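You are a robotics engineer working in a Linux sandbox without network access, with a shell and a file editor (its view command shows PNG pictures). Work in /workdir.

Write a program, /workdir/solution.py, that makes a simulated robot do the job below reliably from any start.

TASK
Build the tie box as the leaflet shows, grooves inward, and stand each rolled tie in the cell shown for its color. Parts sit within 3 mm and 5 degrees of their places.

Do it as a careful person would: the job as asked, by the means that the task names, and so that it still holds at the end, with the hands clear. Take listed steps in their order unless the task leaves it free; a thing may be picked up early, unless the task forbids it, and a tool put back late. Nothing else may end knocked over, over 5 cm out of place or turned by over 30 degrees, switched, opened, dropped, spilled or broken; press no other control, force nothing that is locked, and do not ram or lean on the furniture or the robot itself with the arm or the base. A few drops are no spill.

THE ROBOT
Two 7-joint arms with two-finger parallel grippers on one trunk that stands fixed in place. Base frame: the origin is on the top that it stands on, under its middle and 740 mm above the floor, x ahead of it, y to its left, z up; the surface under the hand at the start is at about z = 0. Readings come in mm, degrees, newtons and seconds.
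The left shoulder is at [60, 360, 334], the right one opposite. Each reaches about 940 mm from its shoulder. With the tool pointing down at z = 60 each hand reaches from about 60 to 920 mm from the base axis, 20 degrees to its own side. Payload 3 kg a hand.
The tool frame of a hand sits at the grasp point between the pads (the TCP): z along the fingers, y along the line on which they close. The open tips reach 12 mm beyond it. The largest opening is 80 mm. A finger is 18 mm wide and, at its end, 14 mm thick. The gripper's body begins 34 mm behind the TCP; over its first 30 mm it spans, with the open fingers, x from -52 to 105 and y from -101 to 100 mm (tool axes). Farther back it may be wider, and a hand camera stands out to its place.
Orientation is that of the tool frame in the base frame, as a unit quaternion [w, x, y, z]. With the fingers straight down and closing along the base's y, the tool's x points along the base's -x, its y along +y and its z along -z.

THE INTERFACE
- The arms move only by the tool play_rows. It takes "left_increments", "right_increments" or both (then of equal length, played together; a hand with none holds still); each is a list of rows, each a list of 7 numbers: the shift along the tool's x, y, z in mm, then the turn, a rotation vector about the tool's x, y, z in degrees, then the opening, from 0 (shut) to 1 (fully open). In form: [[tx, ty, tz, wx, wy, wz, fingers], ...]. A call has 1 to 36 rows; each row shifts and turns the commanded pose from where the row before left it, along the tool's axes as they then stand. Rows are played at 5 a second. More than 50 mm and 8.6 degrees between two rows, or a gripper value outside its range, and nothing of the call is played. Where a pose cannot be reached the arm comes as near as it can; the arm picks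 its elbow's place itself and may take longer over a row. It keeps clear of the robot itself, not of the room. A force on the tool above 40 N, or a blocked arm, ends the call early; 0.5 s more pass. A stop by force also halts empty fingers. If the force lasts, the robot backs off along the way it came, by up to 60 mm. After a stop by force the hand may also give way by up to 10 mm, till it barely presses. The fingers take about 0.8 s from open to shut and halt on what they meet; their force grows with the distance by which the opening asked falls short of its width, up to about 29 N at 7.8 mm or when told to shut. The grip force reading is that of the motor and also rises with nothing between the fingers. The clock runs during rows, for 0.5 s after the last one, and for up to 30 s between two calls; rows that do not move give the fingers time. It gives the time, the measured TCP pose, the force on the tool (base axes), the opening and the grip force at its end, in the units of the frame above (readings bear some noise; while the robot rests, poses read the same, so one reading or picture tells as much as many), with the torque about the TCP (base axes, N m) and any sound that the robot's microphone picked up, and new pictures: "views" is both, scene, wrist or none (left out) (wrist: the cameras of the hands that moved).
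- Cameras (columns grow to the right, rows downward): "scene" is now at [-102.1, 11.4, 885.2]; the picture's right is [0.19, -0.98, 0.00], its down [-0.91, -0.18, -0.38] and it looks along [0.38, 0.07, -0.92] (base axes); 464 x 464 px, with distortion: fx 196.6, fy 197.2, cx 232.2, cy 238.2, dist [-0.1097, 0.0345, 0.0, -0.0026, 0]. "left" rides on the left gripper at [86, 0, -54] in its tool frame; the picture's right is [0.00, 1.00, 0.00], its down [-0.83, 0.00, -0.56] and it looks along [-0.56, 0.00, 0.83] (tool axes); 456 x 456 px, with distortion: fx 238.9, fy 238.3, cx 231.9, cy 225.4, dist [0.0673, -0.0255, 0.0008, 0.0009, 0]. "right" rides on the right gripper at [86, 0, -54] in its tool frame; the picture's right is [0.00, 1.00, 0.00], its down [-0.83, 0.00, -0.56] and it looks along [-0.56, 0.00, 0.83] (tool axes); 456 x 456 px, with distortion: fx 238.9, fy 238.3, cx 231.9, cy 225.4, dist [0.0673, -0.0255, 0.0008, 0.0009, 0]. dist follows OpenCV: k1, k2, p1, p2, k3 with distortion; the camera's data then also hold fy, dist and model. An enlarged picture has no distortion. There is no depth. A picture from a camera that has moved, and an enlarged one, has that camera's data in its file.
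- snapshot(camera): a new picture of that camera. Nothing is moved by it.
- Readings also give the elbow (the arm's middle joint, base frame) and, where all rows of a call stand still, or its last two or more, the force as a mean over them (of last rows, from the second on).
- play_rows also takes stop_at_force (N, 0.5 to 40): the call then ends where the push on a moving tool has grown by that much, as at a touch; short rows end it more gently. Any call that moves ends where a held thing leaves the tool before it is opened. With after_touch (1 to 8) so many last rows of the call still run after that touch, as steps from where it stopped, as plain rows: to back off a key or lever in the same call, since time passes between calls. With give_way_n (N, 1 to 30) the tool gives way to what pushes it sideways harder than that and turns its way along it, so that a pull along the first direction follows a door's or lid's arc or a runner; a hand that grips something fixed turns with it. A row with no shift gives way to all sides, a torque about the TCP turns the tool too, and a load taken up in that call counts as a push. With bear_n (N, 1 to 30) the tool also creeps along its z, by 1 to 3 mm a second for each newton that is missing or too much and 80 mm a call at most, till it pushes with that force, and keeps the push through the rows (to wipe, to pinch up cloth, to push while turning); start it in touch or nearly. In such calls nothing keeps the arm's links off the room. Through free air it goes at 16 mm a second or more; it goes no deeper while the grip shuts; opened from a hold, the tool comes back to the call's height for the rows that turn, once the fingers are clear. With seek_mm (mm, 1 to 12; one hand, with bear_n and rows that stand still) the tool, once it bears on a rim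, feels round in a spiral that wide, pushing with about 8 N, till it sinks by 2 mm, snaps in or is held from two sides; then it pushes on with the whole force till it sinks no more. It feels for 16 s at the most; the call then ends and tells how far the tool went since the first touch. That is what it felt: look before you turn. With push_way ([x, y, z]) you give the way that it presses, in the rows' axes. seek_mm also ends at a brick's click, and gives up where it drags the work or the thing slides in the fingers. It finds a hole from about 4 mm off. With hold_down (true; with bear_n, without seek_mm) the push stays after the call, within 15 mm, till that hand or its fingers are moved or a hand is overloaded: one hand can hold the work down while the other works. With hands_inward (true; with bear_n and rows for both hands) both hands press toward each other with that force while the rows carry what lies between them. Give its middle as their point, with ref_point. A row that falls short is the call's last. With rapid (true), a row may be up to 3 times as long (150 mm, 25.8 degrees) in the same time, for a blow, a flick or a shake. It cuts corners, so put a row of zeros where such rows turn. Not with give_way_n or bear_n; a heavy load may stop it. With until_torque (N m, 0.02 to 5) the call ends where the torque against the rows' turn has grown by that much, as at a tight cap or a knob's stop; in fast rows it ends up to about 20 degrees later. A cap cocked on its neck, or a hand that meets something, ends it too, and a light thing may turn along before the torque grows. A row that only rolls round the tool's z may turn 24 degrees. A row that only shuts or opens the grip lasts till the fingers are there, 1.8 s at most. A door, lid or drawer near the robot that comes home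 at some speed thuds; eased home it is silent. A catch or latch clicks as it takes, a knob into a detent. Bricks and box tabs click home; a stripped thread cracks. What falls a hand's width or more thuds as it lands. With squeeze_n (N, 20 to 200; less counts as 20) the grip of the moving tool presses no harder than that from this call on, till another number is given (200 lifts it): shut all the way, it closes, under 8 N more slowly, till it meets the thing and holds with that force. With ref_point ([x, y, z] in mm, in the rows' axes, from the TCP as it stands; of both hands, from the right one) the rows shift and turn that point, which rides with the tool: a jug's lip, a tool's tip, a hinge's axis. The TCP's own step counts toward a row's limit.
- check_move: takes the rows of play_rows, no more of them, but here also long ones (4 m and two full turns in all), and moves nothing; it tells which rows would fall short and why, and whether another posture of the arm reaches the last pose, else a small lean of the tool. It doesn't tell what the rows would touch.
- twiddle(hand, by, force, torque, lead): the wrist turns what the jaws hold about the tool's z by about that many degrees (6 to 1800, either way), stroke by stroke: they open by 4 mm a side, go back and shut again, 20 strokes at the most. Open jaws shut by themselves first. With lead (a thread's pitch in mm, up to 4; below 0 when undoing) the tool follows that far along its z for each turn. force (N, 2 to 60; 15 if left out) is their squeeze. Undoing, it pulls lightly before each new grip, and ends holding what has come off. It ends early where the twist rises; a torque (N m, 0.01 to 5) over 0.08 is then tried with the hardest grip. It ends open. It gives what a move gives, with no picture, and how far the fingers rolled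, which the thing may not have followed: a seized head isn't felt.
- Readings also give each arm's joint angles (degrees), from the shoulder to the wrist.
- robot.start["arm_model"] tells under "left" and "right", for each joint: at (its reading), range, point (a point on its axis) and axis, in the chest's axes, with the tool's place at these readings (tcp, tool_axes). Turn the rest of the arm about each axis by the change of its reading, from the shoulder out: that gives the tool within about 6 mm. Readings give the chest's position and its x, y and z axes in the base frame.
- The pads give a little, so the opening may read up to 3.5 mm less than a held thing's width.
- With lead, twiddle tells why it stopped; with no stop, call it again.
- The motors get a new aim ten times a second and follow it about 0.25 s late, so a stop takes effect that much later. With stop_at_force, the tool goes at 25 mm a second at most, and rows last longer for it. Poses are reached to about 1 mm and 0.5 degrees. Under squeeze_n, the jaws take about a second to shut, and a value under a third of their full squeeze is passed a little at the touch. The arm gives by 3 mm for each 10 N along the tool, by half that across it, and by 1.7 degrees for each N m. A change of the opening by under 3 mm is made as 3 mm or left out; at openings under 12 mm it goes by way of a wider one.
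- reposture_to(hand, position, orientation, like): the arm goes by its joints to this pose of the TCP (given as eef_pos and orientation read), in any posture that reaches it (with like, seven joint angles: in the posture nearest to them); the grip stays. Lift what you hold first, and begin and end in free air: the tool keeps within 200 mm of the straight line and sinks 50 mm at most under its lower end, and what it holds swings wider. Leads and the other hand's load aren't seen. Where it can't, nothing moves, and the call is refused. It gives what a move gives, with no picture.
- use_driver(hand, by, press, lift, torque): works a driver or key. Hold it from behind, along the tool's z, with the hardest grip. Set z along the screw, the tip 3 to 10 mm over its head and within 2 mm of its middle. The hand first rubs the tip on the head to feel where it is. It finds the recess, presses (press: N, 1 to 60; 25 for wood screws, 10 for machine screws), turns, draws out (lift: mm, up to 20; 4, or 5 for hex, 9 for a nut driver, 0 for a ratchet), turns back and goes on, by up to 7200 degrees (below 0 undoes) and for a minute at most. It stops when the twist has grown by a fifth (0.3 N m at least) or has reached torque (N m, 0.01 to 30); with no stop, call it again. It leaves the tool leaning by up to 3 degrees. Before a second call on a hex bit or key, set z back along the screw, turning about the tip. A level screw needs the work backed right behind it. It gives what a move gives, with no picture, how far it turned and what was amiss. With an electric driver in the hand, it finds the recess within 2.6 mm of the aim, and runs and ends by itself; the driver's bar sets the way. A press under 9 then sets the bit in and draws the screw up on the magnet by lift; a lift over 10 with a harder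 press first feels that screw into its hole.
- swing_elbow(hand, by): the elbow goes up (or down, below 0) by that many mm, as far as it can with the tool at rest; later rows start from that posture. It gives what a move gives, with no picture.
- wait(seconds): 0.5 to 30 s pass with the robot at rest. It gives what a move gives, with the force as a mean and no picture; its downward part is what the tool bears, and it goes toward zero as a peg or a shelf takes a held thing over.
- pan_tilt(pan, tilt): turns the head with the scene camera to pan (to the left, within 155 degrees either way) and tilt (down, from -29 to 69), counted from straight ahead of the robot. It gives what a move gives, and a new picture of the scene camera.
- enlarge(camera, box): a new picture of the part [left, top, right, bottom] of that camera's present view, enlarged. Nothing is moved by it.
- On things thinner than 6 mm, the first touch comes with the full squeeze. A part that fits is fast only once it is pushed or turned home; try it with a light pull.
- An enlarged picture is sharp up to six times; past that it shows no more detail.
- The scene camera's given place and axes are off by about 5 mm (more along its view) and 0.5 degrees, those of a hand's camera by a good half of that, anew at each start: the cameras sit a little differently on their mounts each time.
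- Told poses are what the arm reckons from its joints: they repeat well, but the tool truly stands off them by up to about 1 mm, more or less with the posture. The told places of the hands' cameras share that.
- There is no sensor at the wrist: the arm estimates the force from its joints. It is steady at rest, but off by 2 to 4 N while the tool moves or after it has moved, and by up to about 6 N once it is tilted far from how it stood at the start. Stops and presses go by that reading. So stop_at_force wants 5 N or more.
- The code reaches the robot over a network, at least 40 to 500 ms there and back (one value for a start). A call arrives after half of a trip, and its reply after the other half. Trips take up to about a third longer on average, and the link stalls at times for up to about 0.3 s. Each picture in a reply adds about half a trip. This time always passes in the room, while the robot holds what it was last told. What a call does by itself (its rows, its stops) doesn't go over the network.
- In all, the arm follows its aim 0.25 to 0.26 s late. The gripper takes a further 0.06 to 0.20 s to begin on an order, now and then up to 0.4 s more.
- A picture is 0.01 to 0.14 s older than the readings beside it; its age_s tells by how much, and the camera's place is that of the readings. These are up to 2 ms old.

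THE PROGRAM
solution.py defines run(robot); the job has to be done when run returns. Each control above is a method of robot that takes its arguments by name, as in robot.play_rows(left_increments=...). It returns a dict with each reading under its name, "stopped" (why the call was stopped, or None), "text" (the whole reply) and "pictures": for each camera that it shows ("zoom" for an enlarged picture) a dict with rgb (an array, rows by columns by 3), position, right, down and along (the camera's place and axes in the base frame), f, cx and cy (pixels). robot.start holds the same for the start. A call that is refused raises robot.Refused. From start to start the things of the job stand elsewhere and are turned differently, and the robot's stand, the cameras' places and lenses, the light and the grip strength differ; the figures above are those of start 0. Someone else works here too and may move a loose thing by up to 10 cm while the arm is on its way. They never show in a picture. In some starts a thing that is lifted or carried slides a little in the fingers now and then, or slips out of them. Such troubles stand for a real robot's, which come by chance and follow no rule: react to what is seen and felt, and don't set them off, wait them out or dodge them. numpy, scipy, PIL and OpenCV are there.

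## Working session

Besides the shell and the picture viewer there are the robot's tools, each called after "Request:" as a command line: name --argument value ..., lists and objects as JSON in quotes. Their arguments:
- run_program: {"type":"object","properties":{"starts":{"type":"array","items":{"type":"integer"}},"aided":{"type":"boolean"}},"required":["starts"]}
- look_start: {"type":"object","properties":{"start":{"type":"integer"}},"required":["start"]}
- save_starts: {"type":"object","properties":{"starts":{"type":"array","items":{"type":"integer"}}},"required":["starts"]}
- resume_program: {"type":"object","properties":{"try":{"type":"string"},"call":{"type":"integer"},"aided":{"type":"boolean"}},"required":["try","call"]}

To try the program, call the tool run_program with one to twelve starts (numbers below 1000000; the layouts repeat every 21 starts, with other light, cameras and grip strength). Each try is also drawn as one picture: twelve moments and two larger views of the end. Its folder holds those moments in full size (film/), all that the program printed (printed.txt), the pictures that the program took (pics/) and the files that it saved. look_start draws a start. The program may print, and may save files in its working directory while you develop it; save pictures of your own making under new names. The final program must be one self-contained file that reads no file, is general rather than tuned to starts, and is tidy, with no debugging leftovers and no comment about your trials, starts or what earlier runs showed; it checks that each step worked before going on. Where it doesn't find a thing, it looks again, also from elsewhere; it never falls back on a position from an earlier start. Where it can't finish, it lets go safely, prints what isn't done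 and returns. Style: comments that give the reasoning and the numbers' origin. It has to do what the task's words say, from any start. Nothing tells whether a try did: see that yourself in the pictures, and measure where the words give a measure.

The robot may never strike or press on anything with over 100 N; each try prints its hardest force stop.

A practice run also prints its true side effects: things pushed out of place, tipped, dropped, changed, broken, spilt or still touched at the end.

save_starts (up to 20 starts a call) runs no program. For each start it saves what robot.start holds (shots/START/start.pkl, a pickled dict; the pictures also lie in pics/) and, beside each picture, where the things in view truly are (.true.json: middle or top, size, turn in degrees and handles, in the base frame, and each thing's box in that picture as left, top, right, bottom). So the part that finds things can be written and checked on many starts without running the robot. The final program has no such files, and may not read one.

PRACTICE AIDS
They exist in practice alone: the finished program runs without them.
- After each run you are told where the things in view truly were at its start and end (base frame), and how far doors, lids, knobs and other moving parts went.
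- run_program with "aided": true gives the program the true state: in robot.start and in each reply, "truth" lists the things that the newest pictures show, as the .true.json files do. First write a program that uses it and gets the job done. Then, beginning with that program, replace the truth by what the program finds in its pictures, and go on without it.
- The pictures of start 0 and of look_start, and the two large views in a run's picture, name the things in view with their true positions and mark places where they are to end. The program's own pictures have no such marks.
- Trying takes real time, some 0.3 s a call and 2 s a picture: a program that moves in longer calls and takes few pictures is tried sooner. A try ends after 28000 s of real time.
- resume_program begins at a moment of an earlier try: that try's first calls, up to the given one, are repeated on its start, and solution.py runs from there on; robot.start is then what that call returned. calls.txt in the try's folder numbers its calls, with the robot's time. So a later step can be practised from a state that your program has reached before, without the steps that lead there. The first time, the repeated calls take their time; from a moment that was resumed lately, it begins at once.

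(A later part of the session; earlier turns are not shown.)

View /workdir/runs/002_start1/pics/000_scene.png

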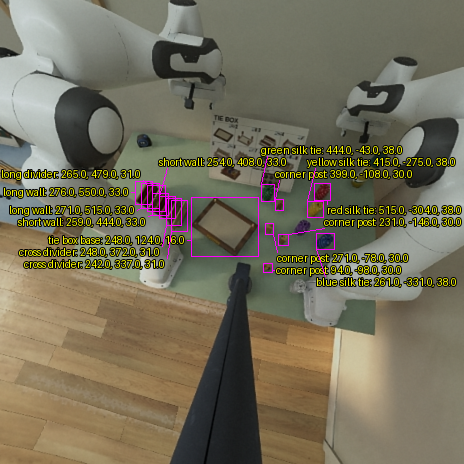

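```bash
cd /workdir; mkdir -p tmp; cat > tmp/list.py <<'E'
import json,glob,pickle,numpy as np,cv2
ims=[]
for s in range(20):
    d=pickle.load(open(f'shots/{s}/start.pkl','rb'))
    T={}
    for c in ['scene','left','right']:
        for t in json.load(open(f'shots/{s}/pics/000_{c}.true.json'))['things']:
            T[(t['name'],tuple(t['centre']))]=t
    print('--',s,d['head pan, tilt'],d['pictures']['scene']['position'],d['pictures']['scene']['f'],d['pictures']['left']['f'],d['left_eef_pos'],d['right_eef_pos'], d['chest position'])
    for t in T.values(): print('   ',t['name'],t['centre'],t['size'],t['yaw'],t['tilt'])
    im=d['pictures']['scene']['rgb'][100:340,80:400]
    im=cv2.resize(im,None,fx=1.5,fy=1.5,interpolation=cv2.INTER_CUBIC)
    cv2.putText(im,str(s),(5,25),0,1,(255,0,0),2)
    ims.append(im)
for k in range(2):
    rows=[np.hstack(ims[k*12+i*3:k*12+i*3+3]+[np.zeros_like(ims[0])]*(3-len(ims[k*12+i*3:k*12+i*3+3]))) for i in range(4 if k==0 else 3)]
    cv2.imwrite(f'tmp/m{k}.png',np.vstack(rows)[...,::-1])
E
python3 tmp/list.py
```

```text
-- 0 [11.1, 67.4] [-102.1   11.4  885.2] 196.6 238.9 [506.7, 374.9, 321.0] [546.1, -67.2, 263.6] [0.1, -0.1, 334.1]
    tie box base [250.0, 160.0, 16.0] [253.0, 182.0, 32.0] -88.0 0
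    corner post [451.0, -249.0, 30.0] [24.0, 24.0, 60.0] 171.0 0
    corner post [42.0, 163.0, 30.0] [24.0, 24.0, 60.0] -38.0 0
    corner post [506.0, -265.0, 30.0] [24.0, 24.0, 60.0] 143.0 0
    corner post [431.0, -12.0, 30.0] [24.0, 24.0, 60.0] 69.0 0
    long wall [268.0, 572.0, 33.0] [204.0, 9.0, 50.0] 24.0 0
    long wall [283.0, 539.0, 33.0] [204.0, 9.0, 50.0] 24.0 0
    long divider [298.0, 506.0, 31.0] [213.0, 5.0, 46.0] 24.0 0
    short wall [312.0, 474.0, 33.0] [133.0, 9.0, 50.0] 24.0 0
    short wall [327.0, 441.0, 33.0] [133.0, 9.0, 50.0] 24.0 0
    cross divider [342.0, 408.0, 31.0] [142.0, 5.0, 46.0] 24.0 0
    cross divider [357.0, 375.0, 31.0] [142.0, 5.0, 46.0] 24.0 0
    red silk tie [372.0, -37.0, 38.0] [52.0, 52.0, 75.0] -178.0 0
    blue silk tie [214.0, -342.0, 38.0] [52.0, 52.0, 75.0] 130.0 0
    yellow silk tie [200.0, -96.0, 38.0] [52.0, 52.0, 75.0] 9.0 0
    green silk tie [351.0, -130.0, 38.0] [52.0, 52.0, 75.0] 119.0 0
-- 1 [12.8, 70.2] [-106.2   12.2  882.4] 203.6 238.9 [581.1, 286.5, 348.7] [693.5, -359.9, 240.4] [-0.0, -0.2, 334.0]
    tie box base [248.0, 124.0, 16.0] [253.0, 182.0, 32.0] -113.0 0
    corner post [271.0, -78.0, 30.0] [24.0, 24.0, 60.0] -92.0 0
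    corner post [399.0, -108.0, 30.0] [24.0, 24.0, 60.0] -172.0 0
    corner post [94.0, -98.0, 30.0] [24.0, 24.0, 60.0] 119.0 0
    corner post [231.0, -146.0, 30.0] [24.0, 24.0, 60.0] -16.0 0
    long wall [276.0, 550.0, 33.0] [204.0, 9.0, 50.0] -9.0 0
    long wall [271.0, 515.0, 33.0] [204.0, 9.0, 50.0] -9.0 0
    long divider [265.0, 479.0, 31.0] [213.0, 5.0, 46.0] -9.0 0
    short wall [259.0, 444.0, 33.0] [133.0, 9.0, 50.0] -9.0 0
    short wall [254.0, 408.0, 33.0] [133.0, 9.0, 50.0] -9.0 0
    cross divider [248.0, 372.0, 31.0] [142.0, 5.0, 46.0] -9.0 0
    cross divider [242.0, 337.0, 31.0] [142.0, 5.0, 46.0] -9.0 0
    red silk tie [515.0, -304.0, 38.0] [52.0, 52.0, 75.0] -62.0 0
    blue silk tie [261.0, -331.0, 38.0] [52.0, 52.0, 75.0] -110.0 0
    yellow silk tie [415.0, -275.0, 38.0] [52.0, 52.0, 75.0] 18.0 0
    green silk tie [444.0, -43.0, 38.0] [52.0, 52.0, 75.0] -171.0 0
-- 2 [12.2, 61.7] [-95.1  13.9 891.5] 266.2 238.9 [435.8, 337.7, 348.0] [637.8, 3.6, 302.8] [0.1, -0.1, 334.0]
    tie box base [281.0, 215.0, 16.0] [253.0, 182.0, 32.0] -97.0 0
    corner post [419.0, 96.0, 30.0] [24.0, 24.0, 60.0] 21.0 0
    corner post [44.0, 165.0, 30.0] [24.0, 24.0, 60.0] 89.0 0
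    corner post [301.0, -216.0, 30.0] [24.0, 24.0, 60.0] 149.0 0
    corner post [405.0, -29.0, 30.0] [24.0, 24.0, 60.0] -80.0 0
    long wall [360.0, 601.0, 33.0] [204.0, 9.0, 50.0] -34.0 0
    long wall [340.0, 571.0, 33.0] [204.0, 9.0, 50.0] -34.0 0
    long divider [320.0, 541.0, 31.0] [213.0, 5.0, 46.0] -34.0 0
    short wall [299.0, 511.0, 33.0] [133.0, 9.0, 50.0] -34.0 0
    short wall [279.0, 481.0, 33.0] [133.0, 9.0, 50.0] -34.0 0
    cross divider [259.0, 452.0, 31.0] [142.0, 5.0, 46.0] -34.0 0
    cross divider [239.0, 422.0, 31.0] [142.0, 5.0, 46.0] -34.0 0
    red silk tie [234.0, -325.0, 38.0] [52.0, 52.0, 75.0] 16.0 0
    blue silk tie [104.0, -47.0, 38.0] [52.0, 52.0, 75.0] -120.0 0
    yellow silk tie [268.0, -111.0, 38.0] [52.0, 52.0, 75.0] -99.0 0
    green silk tie [161.0, -160.0, 38.0] [52.0, 52.0, 75.0] -88.0 0
-- 3 [22.3, 68.2] [-106.4   22.   884.5] 251.3 238.9 [468.6, 517.4, 347.7] [694.4, -360.0, 240.5] [0.0, 0.1, 334.1]
    tie box base [301.0, 207.0, 16.0] [253.0, 182.0, 32.0] -93.0 0
    corner post [436.0, -73.0, 30.0] [24.0, 24.0, 60.0] -50.0 0
    corner post [442.0, 67.0, 30.0] [24.0, 24.0, 60.0] 140.0 0
    corner post [410.0, -194.0, 30.0] [24.0, 24.0, 60.0] 65.0 0
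    corner post [45.0, -80.0, 30.0] [24.0, 24.0, 60.0] -57.0 0
    long wall [201.0, 629.0, 33.0] [204.0, 9.0, 50.0] 21.0 0
    long wall [214.0, 596.0, 33.0] [204.0, 9.0, 50.0] 21.0 0
    long divider [226.0, 562.0, 31.0] [213.0, 5.0, 46.0] 21.0 0
    short wall [239.0, 528.0, 33.0] [133.0, 9.0, 50.0] 21.0 0
    short wall [252.0, 494.0, 33.0] [133.0, 9.0, 50.0] 21.0 0
    cross divider [264.0, 461.0, 31.0] [142.0, 5.0, 46.0] 21.0 0
    cross divider [277.0, 427.0, 31.0] [142.0, 5.0, 46.0] 21.0 0
    red silk tie [267.0, -266.0, 38.0] [52.0, 52.0, 75.0] -169.0 0
    blue silk tie [113.0, 238.0, 38.0] [52.0, 52.0, 75.0] 173.0 0
    yellow silk tie [508.0, -152.0, 38.0] [52.0, 52.0, 75.0] -142.0 0
    green silk tie [137.0, -31.0, 38.0] [52.0, 52.0, 75.0] 176.0 0
-- 4 [19.5, 66.1] [-102.7   20.2  886.6] 253.0 238.9 [321.1, 487.8, 347.8] [579.8, 3.4, 348.0] [-0.1, 0.1, 334.2]
    tie box base [318.0, 212.0, 16.0] [253.0, 182.0, 32.0] -88.0 0
    corner post [407.0, -114.0, 30.0] [24.0, 24.0, 60.0] -167.0 0
    corner post [272.0, -42.0, 30.0] [24.0, 24.0, 60.0] -171.0 0
    corner post [213.0, -21.0, 30.0] [24.0, 24.0, 60.0] -129.0 0
    corner post [101.0, 155.0, 30.0] [24.0, 24.0, 60.0] 9.0 0
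    long wall [263.0, 585.0, 33.0] [204.0, 9.0, 50.0] 33.0 0
    long wall [282.0, 555.0, 33.0] [204.0, 9.0, 50.0] 33.0 0
    long divider [302.0, 525.0, 31.0] [213.0, 5.0, 46.0] 33.0 0
    short wall [322.0, 495.0, 33.0] [133.0, 9.0, 50.0] 33.0 0
    short wall [342.0, 464.0, 33.0] [133.0, 9.0, 50.0] 33.0 0
    cross divider [361.0, 434.0, 31.0] [142.0, 5.0, 46.0] 33.0 0
    cross divider [381.0, 404.0, 31.0] [142.0, 5.0, 46.0] 33.0 0
    red silk tie [346.0, -48.0, 38.0] [52.0, 52.0, 75.0] 69.0 0
    blue silk tie [308.0, -141.0, 38.0] [52.0, 52.0, 75.0] 153.0 0
    yellow silk tie [539.0, 13.0, 38.0] [52.0, 52.0, 75.0] -39.0 0
    green silk tie [200.0, -255.0, 38.0] [52.0, 52.0, 75.0] 132.0 0
-- 5 [-15.7, 65.0] [-100.2  -16.8  887.8] 219.8 238.9 [633.2, -20.2, 291.5] [344.5, -526.7, 300.5] [0.0, 0.0, 333.9]
    tie box base [280.0, -91.0, 16.0] [253.0, 182.0, 32.0] 88.0 0
    corner post [358.0, -259.0, 30.0] [24.0, 24.0, 60.0] -169.0 0
    corner post [372.0, -596.0, 30.0] [24.0, 24.0, 60.0] 54.0 0
    corner post [197.0, -294.0, 30.0] [24.0, 24.0, 60.0] 174.0 0
    long wall [363.0, 317.0, 33.0] [204.0, 9.0, 50.0] 1.0 0
    long wall [363.0, 281.0, 33.0] [204.0, 9.0, 50.0] 1.0 0
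    long divider [364.0, 245.0, 31.0] [213.0, 5.0, 46.0] 1.0 0
    short wall [364.0, 209.0, 33.0] [133.0, 9.0, 50.0] 1.0 0
    short wall [364.0, 173.0, 33.0] [133.0, 9.0, 50.0] 1.0 0
    cross divider [365.0, 137.0, 31.0] [142.0, 5.0, 46.0] 1.0 0
    cross divider [365.0, 101.0, 31.0] [142.0, 5.0, 46.0] 1.0 0
    red silk tie [338.0, -430.0, 38.0] [52.0, 52.0, 75.0] 62.0 0
    blue silk tie [310.0, -527.0, 38.0] [52.0, 52.0, 75.0] 180.0 0
    yellow silk tie [200.0, -385.0, 38.0] [52.0, 52.0, 75.0] -105.0 0
    green silk tie [514.0, -392.0, 38.0] [52.0, 52.0, 75.0] -153.0 0
    purple silk tie [32.0, -196.0, 38.0] [52.0, 52.0, 75.0] -142.0 0
-- 6 [18.9, 68.8] [-105.8   18.5  883.9] 253.2 238.9 [68.7, 779.9, 301.1] [483.4, 37.1, 275.3] [-0.1, -0.2, 334.2]
    tie box base [304.0, 212.0, 16.0] [253.0, 182.0, 32.0] -87.0 0
    corner post [211.0, -11.0, 30.0] [24.0, 24.0, 60.0] 21.0 0
    corner post [340.0, -161.0, 30.0] [24.0, 24.0, 60.0] -55.0 0
    corner post [523.0, -200.0, 30.0] [24.0, 24.0, 60.0] -52.0 0
    corner post [175.0, 145.0, 30.0] [24.0, 24.0, 60.0] 31.0 0
    long wall [254.0, 629.0, 33.0] [204.0, 9.0, 50.0] 8.0 0
    long wall [259.0, 594.0, 33.0] [204.0, 9.0, 50.0] 8.0 0
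    long divider [264.0, 558.0, 31.0] [213.0, 5.0, 46.0] 8.0 0
    short wall [269.0, 522.0, 33.0] [133.0, 9.0, 50.0] 8.0 0
    short wall [275.0, 487.0, 33.0] [133.0, 9.0, 50.0] 8.0 0
    cross divider [280.0, 451.0, 31.0] [142.0, 5.0, 46.0] 8.0 0
    cross divider [285.0, 416.0, 31.0] [142.0, 5.0, 46.0] 8.0 0
    red silk tie [233.0, -163.0, 38.0] [52.0, 52.0, 75.0] -165.0 0
    blue silk tie [55.0, 205.0, 38.0] [52.0, 52.0, 75.0] -150.0 0
    yellow silk tie [195.0, -293.0, 38.0] [52.0, 52.0, 75.0] 56.0 0
    green silk tie [65.0, -122.0, 38.0] [52.0, 52.0, 75.0] 121.0 0
-- 7 [24.5, 67.2] [-105.7   24.7  884.6] 261.7 238.9 [68.6, 779.8, 281.1] [572.8, -359.6, 240.0] [0.1, 0.1, 334.0]
    tie box base [254.0, 289.0, 16.0] [253.0, 182.0, 32.0] -78.0 0
    corner post [184.0, 95.0, 30.0] [24.0, 24.0, 60.0] -39.0 0
    corner post [184.0, 21.0, 30.0] [24.0, 24.0, 60.0] 171.0 0
    corner post [286.0, -144.0, 30.0] [24.0, 24.0, 60.0] 84.0 0
    corner post [160.0, -93.0, 30.0] [24.0, 24.0, 60.0] -109.0 0
    long wall [144.0, 681.0, 33.0] [204.0, 9.0, 50.0] 34.0 0
    long wall [164.0, 651.0, 33.0] [204.0, 9.0, 50.0] 34.0 0
    long divider [184.0, 622.0, 31.0] [213.0, 5.0, 46.0] 34.0 0
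    short wall [205.0, 592.0, 33.0] [133.0, 9.0, 50.0] 34.0 0
    short wall [225.0, 562.0, 33.0] [133.0, 9.0, 50.0] 34.0 0
    cross divider [245.0, 532.0, 31.0] [142.0, 5.0, 46.0] 34.0 0
    cross divider [265.0, 503.0, 31.0] [142.0, 5.0, 46.0] 34.0 0
    red silk tie [247.0, -31.0, 38.0] [52.0, 52.0, 75.0] -110.0 0
    blue silk tie [341.0, 32.0, 38.0] [52.0, 52.0, 75.0] 159.0 0
    yellow silk tie [424.0, -79.0, 38.0] [52.0, 52.0, 75.0] 74.0 0
    green silk tie [255.0, -267.0, 38.0] [52.0, 52.0, 75.0] -157.0 0
-- 8 [5.2, 63.3] [-96.    5.8 889.6] 201.9 238.9 [481.3, 298.1, 295.1] [643.7, -172.6, 286.3] [0.1, 0.0, 334.0]
    tie box base [269.0, 156.0, 16.0] [253.0, 182.0, 32.0] 175.0 0
    corner post [433.0, -232.0, 30.0] [24.0, 24.0, 60.0] -118.0 0
    corner post [297.0, -1.0, 30.0] [24.0, 24.0, 60.0] 159.0 0
    corner post [119.0, 22.0, 30.0] [24.0, 24.0, 60.0] 17.0 0
    corner post [288.0, -392.0, 30.0] [24.0, 24.0, 60.0] 43.0 0
    long wall [424.0, 529.0, 33.0] [204.0, 9.0, 50.0] -20.0 0
    long wall [412.0, 495.0, 33.0] [204.0, 9.0, 50.0] -20.0 0
    long divider [400.0, 461.0, 31.0] [213.0, 5.0, 46.0] -20.0 0
    short wall [387.0, 427.0, 33.0] [133.0, 9.0, 50.0] -20.0 0
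    short wall [375.0, 393.0, 33.0] [133.0, 9.0, 50.0] -20.0 0
    cross divider [363.0, 359.0, 31.0] [142.0, 5.0, 46.0] -20.0 0
    cross divider [351.0, 325.0, 31.0] [142.0, 5.0, 46.0] -20.0 0
    red silk tie [198.0, 6.0, 38.0] [52.0, 52.0, 75.0] -172.0 0
    blue silk tie [280.0, -144.0, 38.0] [52.0, 52.0, 75.0] -106.0 0
    yellow silk tie [498.0, -324.0, 38.0] [52.0, 52.0, 75.0] 97.0 0
    green silk tie [48.0, -224.0, 38.0] [52.0, 52.0, 75.0] 170.0 0
-- 9 [-2.5, 66.6] [-99.9  -2.7 886.1] 201.6 238.9 [604.3, 185.4, 291.3] [600.4, -290.4, 291.6] [-0.0, -0.0, 334.0]
    tie box base [302.0, 27.0, 16.0] [253.0, 182.0, 32.0] 5.0 0
    corner post [435.0, -203.0, 30.0] [24.0, 24.0, 60.0] 166.0 0
    corner post [348.0, -307.0, 30.0] [24.0, 24.0, 60.0] 1.0 0
    corner post [234.0, -122.0, 30.0] [24.0, 24.0, 60.0] -108.0 0
    long wall [301.0, 388.0, 33.0] [204.0, 9.0, 50.0] -25.0 0
    long wall [286.0, 355.0, 33.0] [204.0, 9.0, 50.0] -25.0 0
    long divider [271.0, 322.0, 31.0] [213.0, 5.0, 46.0] -25.0 0
    short wall [256.0, 290.0, 33.0] [133.0, 9.0, 50.0] -25.0 0
    short wall [241.0, 257.0, 33.0] [133.0, 9.0, 50.0] -25.0 0
    cross divider [226.0, 224.0, 31.0] [142.0, 5.0, 46.0] -25.0 0
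    cross divider [211.0, 191.0, 31.0] [142.0, 5.0, 46.0] -25.0 0
    red silk tie [497.0, -274.0, 38.0] [52.0, 52.0, 75.0] 8.0 0
    blue silk tie [346.0, -156.0, 38.0] [52.0, 52.0, 75.0] 148.0 0
    yellow silk tie [280.0, -338.0, 38.0] [52.0, 52.0, 75.0] 2.0 0
    green silk tie [479.0, -379.0, 38.0] [52.0, 52.0, 75.0] 98.0 0
    purple silk tie [51.0, -164.0, 38.0] [52.0, 52.0, 75.0] -15.0 0
-- 10 [10.7, 57.4] [-89.9  13.2 896.6] 260.5 238.9 [576.0, 372.0, 347.4] [639.4, -194.0, 314.5] [0.1, 0.1, 334.0]
    tie box base [270.0, 206.0, 16.0] [253.0, 182.0, 32.0] -97.0 0
    corner post [256.0, -5.0, 30.0] [24.0, 24.0, 60.0] 164.0 0
    corner post [438.0, -53.0, 30.0] [24.0, 24.0, 60.0] 95.0 0
    corner post [86.0, 183.0, 30.0] [24.0, 24.0, 60.0] -39.0 0
    corner post [222.0, -165.0, 30.0] [24.0, 24.0, 60.0] 162.0 0
    long wall [419.0, 611.0, 33.0] [204.0, 9.0, 50.0] -14.0 0
    long wall [411.0, 576.0, 33.0] [204.0, 9.0, 50.0] -14.0 0
    long divider [402.0, 541.0, 31.0] [213.0, 5.0, 46.0] -14.0 0
    short wall [393.0, 506.0, 33.0] [133.0, 9.0, 50.0] -14.0 0
    short wall [384.0, 471.0, 33.0] [133.0, 9.0, 50.0] -14.0 0
    cross divider [375.0, 436.0, 31.0] [142.0, 5.0, 46.0] -14.0 0
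    cross divider [366.0, 401.0, 31.0] [142.0, 5.0, 46.0] -14.0 0
    red silk tie [212.0, -276.0, 38.0] [52.0, 52.0, 75.0] -179.0 0
    blue silk tie [144.0, 1.0, 38.0] [52.0, 52.0, 75.0] 104.0 0
    yellow silk tie [349.0, -314.0, 38.0] [52.0, 52.0, 75.0] 135.0 0
    green silk tie [300.0, -211.0, 38.0] [52.0, 52.0, 75.0] 54.0 0
-- 11 [12.4, 67.1] [-101.9   12.8  885.6] 247.4 238.9 [376.1, 495.1, 246.7] [557.1, 110.9, 290.5] [0.0, 0.1, 333.9]
    tie box base [296.0, 228.0, 16.0] [253.0, 182.0, 32.0] -7.0 0
    corner post [443.0, 0.0, 30.0] [24.0, 24.0, 60.0] 79.0 0
    corner post [126.0, 102.0, 30.0] [24.0, 24.0, 60.0] -77.0 0
    corner post [188.0, 34.0, 30.0] [24.0, 24.0, 60.0] -146.0 0
    long wall [312.0, 594.0, 33.0] [204.0, 9.0, 50.0] -2.0 0
    long wall [311.0, 558.0, 33.0] [204.0, 9.0, 50.0] -2.0 0
    long divider [310.0, 522.0, 31.0] [213.0, 5.0, 46.0] -2.0 0
    short wall [309.0, 486.0, 33.0] [133.0, 9.0, 50.0] -2.0 0
    short wall [308.0, 450.0, 33.0] [133.0, 9.0, 50.0] -2.0 0
    cross divider [306.0, 414.0, 31.0] [142.0, 5.0, 46.0] -2.0 0
    cross divider [305.0, 378.0, 31.0] [142.0, 5.0, 46.0] -2.0 0
    red silk tie [348.0, 32.0, 38.0] [52.0, 52.0, 75.0] 157.0 0
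    blue silk tie [101.0, -191.0, 38.0] [52.0, 52.0, 75.0] -11.0 0
    yellow silk tie [277.0, -178.0, 38.0] [52.0, 52.0, 75.0] -12.0 0
    green silk tie [232.0, -308.0, 38.0] [52.0, 52.0, 75.0] -43.0 0
    purple silk tie [212.0, -42.0, 38.0] [52.0, 52.0, 75.0] 98.0 0
-- 12 [10.5, 66.9] [-101.3   10.9  885.8] 240.4 238.9 [549.4, 214.0, 307.4] [480.1, -202.5, 331.3] [-0.1, -0.1, 334.1]
    tie box base [234.0, 97.0, 16.0] [253.0, 182.0, 32.0] -65.0 0
    corner post [224.0, -184.0, 30.0] [24.0, 24.0, 60.0] 23.0 0
    corner post [430.0, -36.0, 30.0] [24.0, 24.0, 60.0] 3.0 0
    corner post [181.0, -120.0, 30.0] [24.0, 24.0, 60.0] -56.0 0
    corner post [78.0, -168.0, 30.0] [24.0, 24.0, 60.0] 36.0 0
    long wall [369.0, 515.0, 33.0] [204.0, 9.0, 50.0] -30.0 0
    long wall [351.0, 484.0, 33.0] [204.0, 9.0, 50.0] -30.0 0
    long divider [334.0, 453.0, 31.0] [213.0, 5.0, 46.0] -30.0 0
    short wall [316.0, 421.0, 33.0] [133.0, 9.0, 50.0] -30.0 0
    short wall [298.0, 390.0, 33.0] [133.0, 9.0, 50.0] -30.0 0
    cross divider [280.0, 359.0, 31.0] [142.0, 5.0, 46.0] -30.0 0
    cross divider [262.0, 328.0, 31.0] [142.0, 5.0, 46.0] -30.0 0
    red silk tie [373.0, -199.0, 38.0] [52.0, 52.0, 75.0] 81.0 0
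    blue silk tie [247.0, -109.0, 38.0] [52.0, 52.0, 75.0] 165.0 0
    yellow silk tie [416.0, -319.0, 38.0] [52.0, 52.0, 75.0] -160.0 0
    green silk tie [119.0, -232.0, 38.0] [52.0, 52.0, 75.0] -2.0 0
-- 13 [9.2, 68.8] [-103.6    9.1  883.8] 261.3 238.9 [509.2, 190.5, 349.3] [482.2, -295.1, 281.2] [0.0, -0.1, 334.0]
    tie box base [274.0, 122.0, 16.0] [253.0, 182.0, 32.0] -92.0 0
    corner post [19.0, -138.0, 30.0] [24.0, 24.0, 60.0] -123.0 0
    corner post [375.0, -275.0, 30.0] [24.0, 24.0, 60.0] -170.0 0
    corner post [228.0, -284.0, 30.0] [24.0, 24.0, 60.0] -48.0 0
    corner post [369.0, -346.0, 30.0] [24.0, 24.0, 60.0] -130.0 0
    long wall [318.0, 503.0, 33.0] [204.0, 9.0, 50.0] -23.0 0
    long wall [305.0, 469.0, 33.0] [204.0, 9.0, 50.0] -23.0 0
    long divider [291.0, 436.0, 31.0] [213.0, 5.0, 46.0] -23.0 0
    short wall [277.0, 403.0, 33.0] [133.0, 9.0, 50.0] -23.0 0
    short wall [263.0, 370.0, 33.0] [133.0, 9.0, 50.0] -23.0 0
    cross divider [249.0, 337.0, 31.0] [142.0, 5.0, 46.0] -23.0 0
    cross divider [235.0, 303.0, 31.0] [142.0, 5.0, 46.0] -23.0 0
    red silk tie [491.0, -210.0, 38.0] [52.0, 52.0, 75.0] -175.0 0
    blue silk tie [299.0, -93.0, 38.0] [52.0, 52.0, 75.0] 140.0 0
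    yellow silk tie [174.0, -152.0, 38.0] [52.0, 52.0, 75.0] 73.0 0
    green silk tie [45.0, 107.0, 38.0] [52.0, 52.0, 75.0] 104.0 0
-- 14 [17.1, 63.5] [-98.7  18.8 889.5] 211.7 238.9 [484.6, 465.2, 299.4] [526.4, -3.6, 250.6] [-0.1, 0.1, 333.9]
    tie box base [287.0, 195.0, 16.0] [253.0, 182.0, 32.0] -76.0 0
    corner post [92.0, 26.0, 30.0] [24.0, 24.0, 60.0] 114.0 0
    corner post [393.0, -112.0, 30.0] [24.0, 24.0, 60.0] 72.0 0
    corner post [70.0, -205.0, 30.0] [24.0, 24.0, 60.0] -127.0 0
    corner post [337.0, -274.0, 30.0] [24.0, 24.0, 60.0] -3.0 0
    long wall [279.0, 626.0, 33.0] [204.0, 9.0, 50.0] -3.0 0
    long wall [277.0, 590.0, 33.0] [204.0, 9.0, 50.0] -3.0 0
    long divider [276.0, 554.0, 31.0] [213.0, 5.0, 46.0] -3.0 0
    short wall [274.0, 518.0, 33.0] [133.0, 9.0, 50.0] -3.0 0
    short wall [272.0, 482.0, 33.0] [133.0, 9.0, 50.0] -3.0 0
    cross divider [270.0, 446.0, 31.0] [142.0, 5.0, 46.0] -3.0 0
    cross divider [268.0, 410.0, 31.0] [142.0, 5.0, 46.0] -3.0 0
    red silk tie [60.0, 120.0, 38.0] [52.0, 52.0, 75.0] 87.0 0
    blue silk tie [-27.0, -113.0, 38.0] [52.0, 52.0, 75.0] 131.0 0
    yellow silk tie [243.0, -15.0, 38.0] [52.0, 52.0, 75.0] 85.0 0
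    green silk tie [106.0, -107.0, 38.0] [52.0, 52.0, 75.0] 78.0 0
-- 15 [18.3, 55.8] [-90.5  23.1 898.7] 197.2 238.9 [401.8, 446.2, 244.8] [484.3, 28.9, 337.0] [0.1, 0.0, 333.8]
    tie box base [290.0, 200.0, 16.0] [253.0, 182.0, 32.0] -90.0 0
    corner post [421.0, 14.0, 30.0] [24.0, 24.0, 60.0] 43.0 0
    corner post [439.0, 178.0, 30.0] [24.0, 24.0, 60.0] 24.0 0
    corner post [124.0, -98.0, 30.0] [24.0, 24.0, 60.0] 60.0 0
    corner post [116.0, 73.0, 30.0] [24.0, 24.0, 60.0] 114.0 0
    long wall [302.0, 608.0, 33.0] [204.0, 9.0, 50.0] -27.0 0
    long wall [286.0, 575.0, 33.0] [204.0, 9.0, 50.0] -27.0 0
    long divider [270.0, 543.0, 31.0] [213.0, 5.0, 46.0] -27.0 0
    short wall [254.0, 511.0, 33.0] [133.0, 9.0, 50.0] -27.0 0
    short wall [238.0, 479.0, 33.0] [133.0, 9.0, 50.0] -27.0 0
    cross divider [222.0, 446.0, 31.0] [142.0, 5.0, 46.0] -27.0 0
    red silk tie [316.0, -3.0, 38.0] [52.0, 52.0, 75.0] 44.0 0
    blue silk tie [464.0, -198.0, 38.0] [52.0, 52.0, 75.0] 4.0 0
    yellow silk tie [209.0, -116.0, 38.0] [52.0, 52.0, 75.0] 6.0 0
    green silk tie [216.0, -2.0, 38.0] [52.0, 52.0, 75.0] 17.0 0
    purple silk tie [354.0, -102.0, 38.0] [52.0, 52.0, 75.0] 76.0 0
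-- 16 [24.5, 68.2] [-107.3   24.   884.4] 266.5 238.9 [348.2, 420.4, 316.2] [573.3, -359.9, 240.9] [-0.2, -0.1, 334.1]
    tie box base [222.0, 293.0, 16.0] [253.0, 182.0, 32.0] 89.0 0
    corner post [189.0, 84.0, 30.0] [24.0, 24.0, 60.0] -173.0 0
    corner post [81.0, 184.0, 30.0] [24.0, 24.0, 60.0] -16.0 0
    corner post [349.0, -211.0, 30.0] [24.0, 24.0, 60.0] 60.0 0
    corner post [137.0, -161.0, 30.0] [24.0, 24.0, 60.0] -132.0 0
    long wall [262.0, 676.0, 33.0] [204.0, 9.0, 50.0] 16.0 0
    long wall [272.0, 641.0, 33.0] [204.0, 9.0, 50.0] 16.0 0
    long divider [282.0, 606.0, 31.0] [213.0, 5.0, 46.0] 16.0 0
    short wall [292.0, 572.0, 33.0] [133.0, 9.0, 50.0] 16.0 0
    short wall [302.0, 537.0, 33.0] [133.0, 9.0, 50.0] 16.0 0
    cross divider [311.0, 503.0, 31.0] [142.0, 5.0, 46.0] 16.0 0
    cross divider [321.0, 468.0, 31.0] [142.0, 5.0, 46.0] 16.0 0
    red silk tie [417.0, -91.0, 38.0] [52.0, 52.0, 75.0] -95.0 0
    blue silk tie [272.0, 85.0, 38.0] [52.0, 52.0, 75.0] -52.0 0
    yellow silk tie [227.0, -21.0, 38.0] [52.0, 52.0, 75.0] -37.0 0
    green silk tie [428.0, 11.0, 38.0] [52.0, 52.0, 75.0] -107.0 0
-- 17 [8.3, 64.8] [-98.3   9.  887.9] 206.6 238.9 [465.1, 265.7, 341.6] [694.0, -359.7, 240.5] [0.0, -0.1, 334.0]
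    tie box base [319.0, 154.0, 16.0] [253.0, 182.0, 32.0] -90.0 0
    corner post [187.0, -70.0, 30.0] [24.0, 24.0, 60.0] 50.0 0
    corner post [143.0, 26.0, 30.0] [24.0, 24.0, 60.0] -178.0 0
    corner post [257.0, -163.0, 30.0] [24.0, 24.0, 60.0] -168.0 0
    corner post [549.0, -185.0, 30.0] [24.0, 24.0, 60.0] 34.0 0
    long wall [362.0, 542.0, 33.0] [204.0, 9.0, 50.0] -21.0 0
    long wall [349.0, 508.0, 33.0] [204.0, 9.0, 50.0] -21.0 0
    long divider [336.0, 475.0, 31.0] [213.0, 5.0, 46.0] -21.0 0
    short wall [324.0, 441.0, 33.0] [133.0, 9.0, 50.0] -21.0 0
    short wall [311.0, 408.0, 33.0] [133.0, 9.0, 50.0] -21.0 0
    cross divider [298.0, 374.0, 31.0] [142.0, 5.0, 46.0] -21.0 0
    cross divider [285.0, 340.0, 31.0] [142.0, 5.0, 46.0] -21.0 0
    red silk tie [161.0, -252.0, 38.0] [52.0, 52.0, 75.0] 94.0 0
    blue silk tie [164.0, 92.0, 38.0] [52.0, 52.0, 75.0] 31.0 0
    yellow silk tie [412.0, -399.0, 38.0] [52.0, 52.0, 75.0] 114.0 0
    green silk tie [187.0, -378.0, 38.0] [52.0, 52.0, 75.0] -2.0 0
-- 18 [18.2, 68.1] [-104.9   18.1  884.5] 261.3 238.9 [383.1, 551.2, 247.8] [591.1, 57.1, 325.9] [0.1, -0.1, 334.1]
    tie box base [319.0, 204.0, 16.0] [253.0, 182.0, 32.0] -99.0 0
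    corner post [315.0, -49.0, 30.0] [24.0, 24.0, 60.0] 90.0 0
    corner post [416.0, -280.0, 30.0] [24.0, 24.0, 60.0] 66.0 0
    corner post [173.0, 145.0, 30.0] [24.0, 24.0, 60.0] -100.0 0
    corner post [164.0, -240.0, 30.0] [24.0, 24.0, 60.0] -146.0 0
    long wall [317.0, 603.0, 33.0] [204.0, 9.0, 50.0] -22.0 0
    long wall [303.0, 570.0, 33.0] [204.0, 9.0, 50.0] -22.0 0
    long divider [290.0, 537.0, 31.0] [213.0, 5.0, 46.0] -22.0 0
    short wall [276.0, 503.0, 33.0] [133.0, 9.0, 50.0] -22.0 0
    short wall [262.0, 470.0, 33.0] [133.0, 9.0, 50.0] -22.0 0
    cross divider [249.0, 437.0, 31.0] [142.0, 5.0, 46.0] -22.0 0
    cross divider [235.0, 404.0, 31.0] [142.0, 5.0, 46.0] -22.0 0
    red silk tie [232.0, -33.0, 38.0] [52.0, 52.0, 75.0] -37.0 0
    blue silk tie [396.0, -24.0, 38.0] [52.0, 52.0, 75.0] -131.0 0
    yellow silk tie [498.0, -247.0, 38.0] [52.0, 52.0, 75.0] -180.0 0
    green silk tie [399.0, -195.0, 38.0] [52.0, 52.0, 75.0] 161.0 0
-- 19 [21.4, 68.2] [-106.    21.2  884.4] 233.1 238.9 [434.5, 450.5, 349.6] [694.3, -359.9, 241.5] [-0.0, 0.0, 334.1]
    tie box base [330.0, 212.0, 16.0] [253.0, 182.0, 32.0] -91.0 0
    corner post [59.0, -242.0, 30.0] [24.0, 24.0, 60.0] 6.0 0
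    corner post [88.0, -40.0, 30.0] [24.0, 24.0, 60.0] 161.0 0
    corner post [335.0, -221.0, 30.0] [24.0, 24.0, 60.0] -41.0 0
    corner post [312.0, 26.0, 30.0] [24.0, 24.0, 60.0] 139.0 0
    long wall [286.0, 634.0, 33.0] [204.0, 9.0, 50.0] 15.0 0
    long wall [295.0, 599.0, 33.0] [204.0, 9.0, 50.0] 15.0 0
    long divider [304.0, 564.0, 31.0] [213.0, 5.0, 46.0] 15.0 0
    short wall [314.0, 530.0, 33.0] [133.0, 9.0, 50.0] 15.0 0
    short wall [323.0, 495.0, 33.0] [133.0, 9.0, 50.0] 15.0 0
    cross divider [333.0, 460.0, 31.0] [142.0, 5.0, 46.0] 15.0 0
    cross divider [342.0, 425.0, 31.0] [142.0, 5.0, 46.0] 15.0 0
    red silk tie [353.0, -97.0, 38.0] [52.0, 52.0, 75.0] 73.0 0
    blue silk tie [160.0, 277.0, 38.0] [52.0, 52.0, 75.0] -111.0 0
    yellow silk tie [571.0, -195.0, 38.0] [52.0, 52.0, 75.0] -172.0 0
    green silk tie [433.0, 26.0, 38.0] [52.0, 52.0, 75.0] 19.0 0
```

View /workdir/tmp/m0.png

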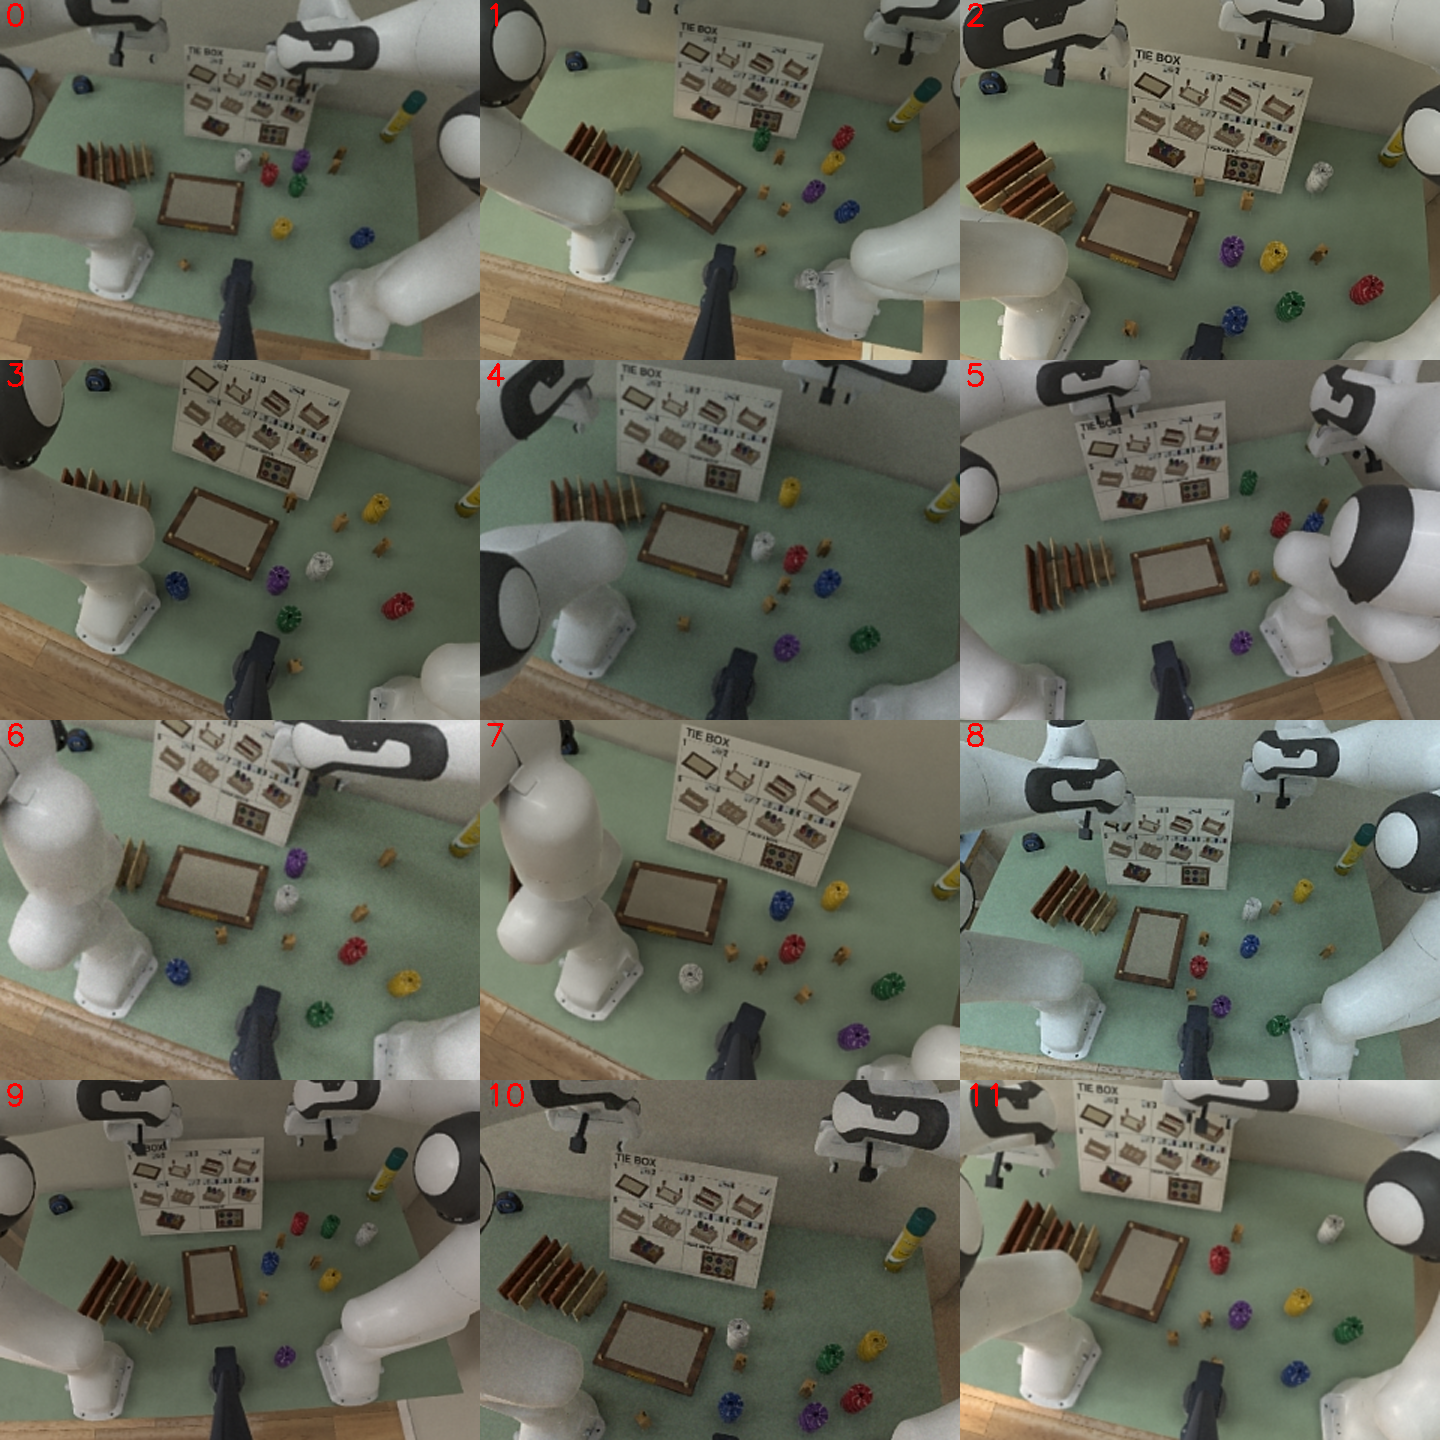

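View /workdir/tmp/m1.png

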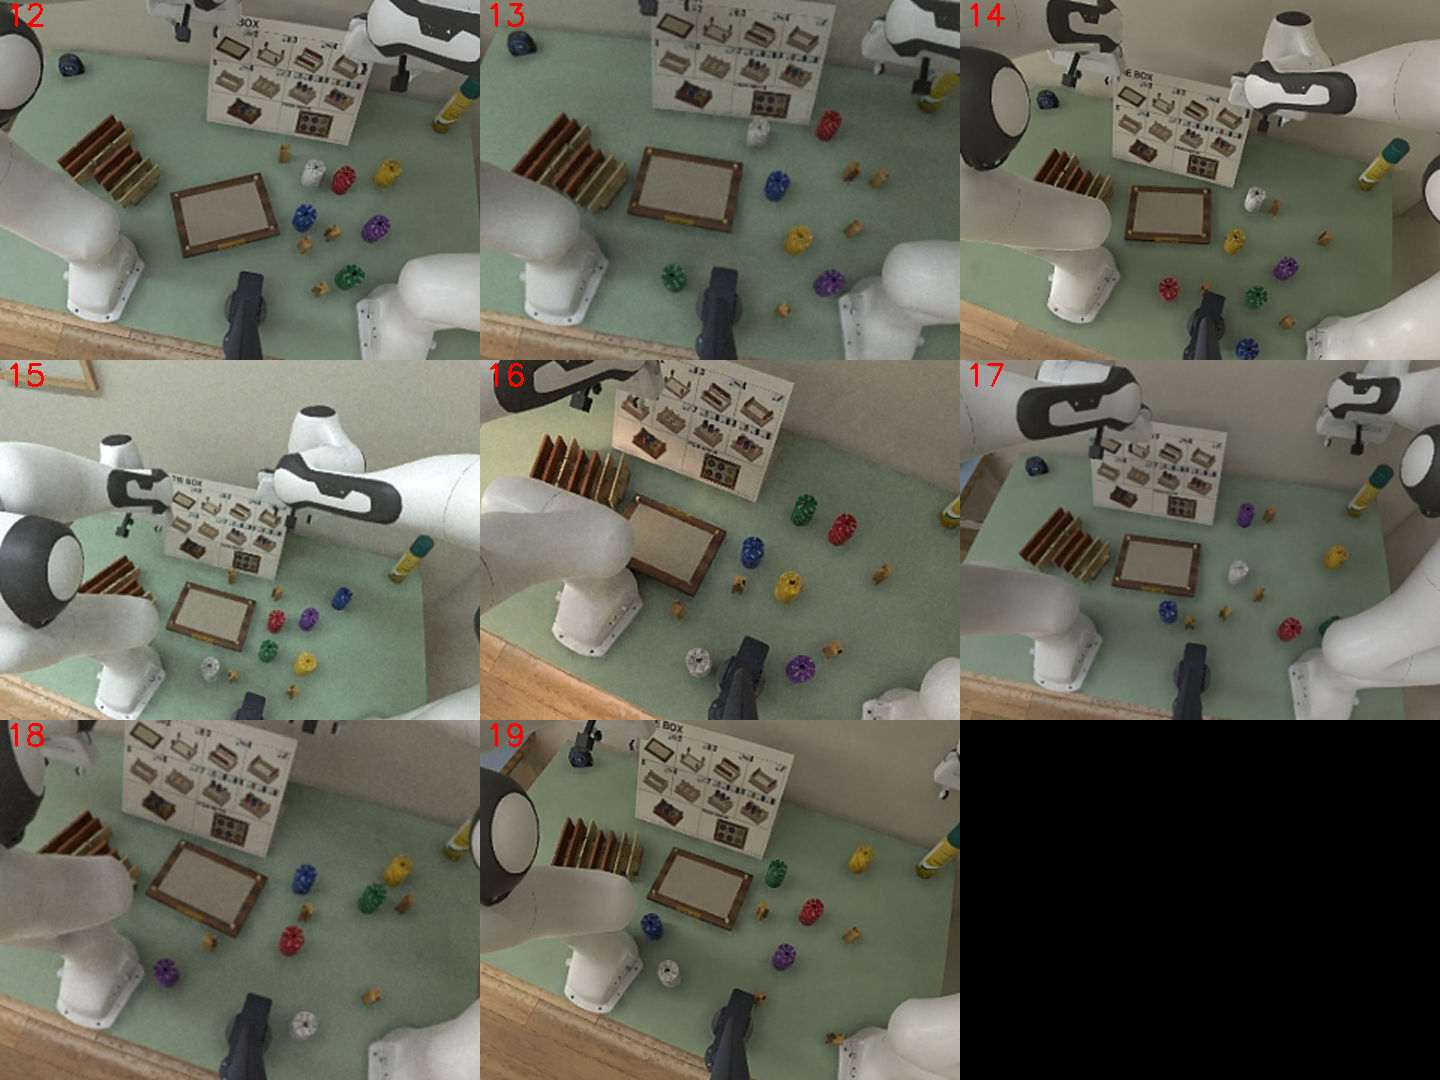

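```bash
cd /workdir; cat > solution.py <<'E'
import numpy as np, cv2, pickle
from scipy.spatial.transform import Rotation as Rot

def project(pic, P):
    d = np.atleast_2d(P) - pic['position']
    x = d @ pic['right'] / (d @ pic['along']); y = d @ pic['down'] / (d @ pic['along'])
    k = pic.get('dist', np.zeros(5)); r2 = x*x+y*y
    g = 1 + k[0]*r2 + k[1]*r2*r2
    return np.c_[pic['cx']+pic['f']*(x*g+2*k[2]*x*y+k[3]*(r2+2*x*x)), pic['cy']+pic.get('fy',pic['f'])*(y*g+k[2]*(r2+2*y*y)+2*k[3]*x*y)]

def run(robot):
    s = robot.start
    print([k for k in s])
    for t in s.get('truth', []): print(t)
    pic = s['pictures']['scene']
    def zoom(P, half):
        u, v = project(pic, np.array(P, float))[0]
        r = robot.enlarge(camera='scene', box=[int(u-half), int(v-half), int(u+half), int(v+half)])
        z = r['pictures']['zoom']
        print(r['text']); print({a:(b if a!='rgb' else b.shape) for a,b in z.items()})
        for t in r.get('truth', []): print(t)
        return r
    zoom([550, 130, 130], 65)
    zoom([281, 215, 10], 45)
    zoom([300, 510, 30], 45)
    zoom([300, -100, 30], 45)
    r = robot.snapshot(camera='right'); print(r['text'])
    r = robot.enlarge(camera='right', box=[150,0,378,228]); print(r['text'])
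    z = r['pictures']['zoom']; print({a:(b if a!='rgb' else b.shape) for a,b in z.items()})
E
```

```text
(no output)
```

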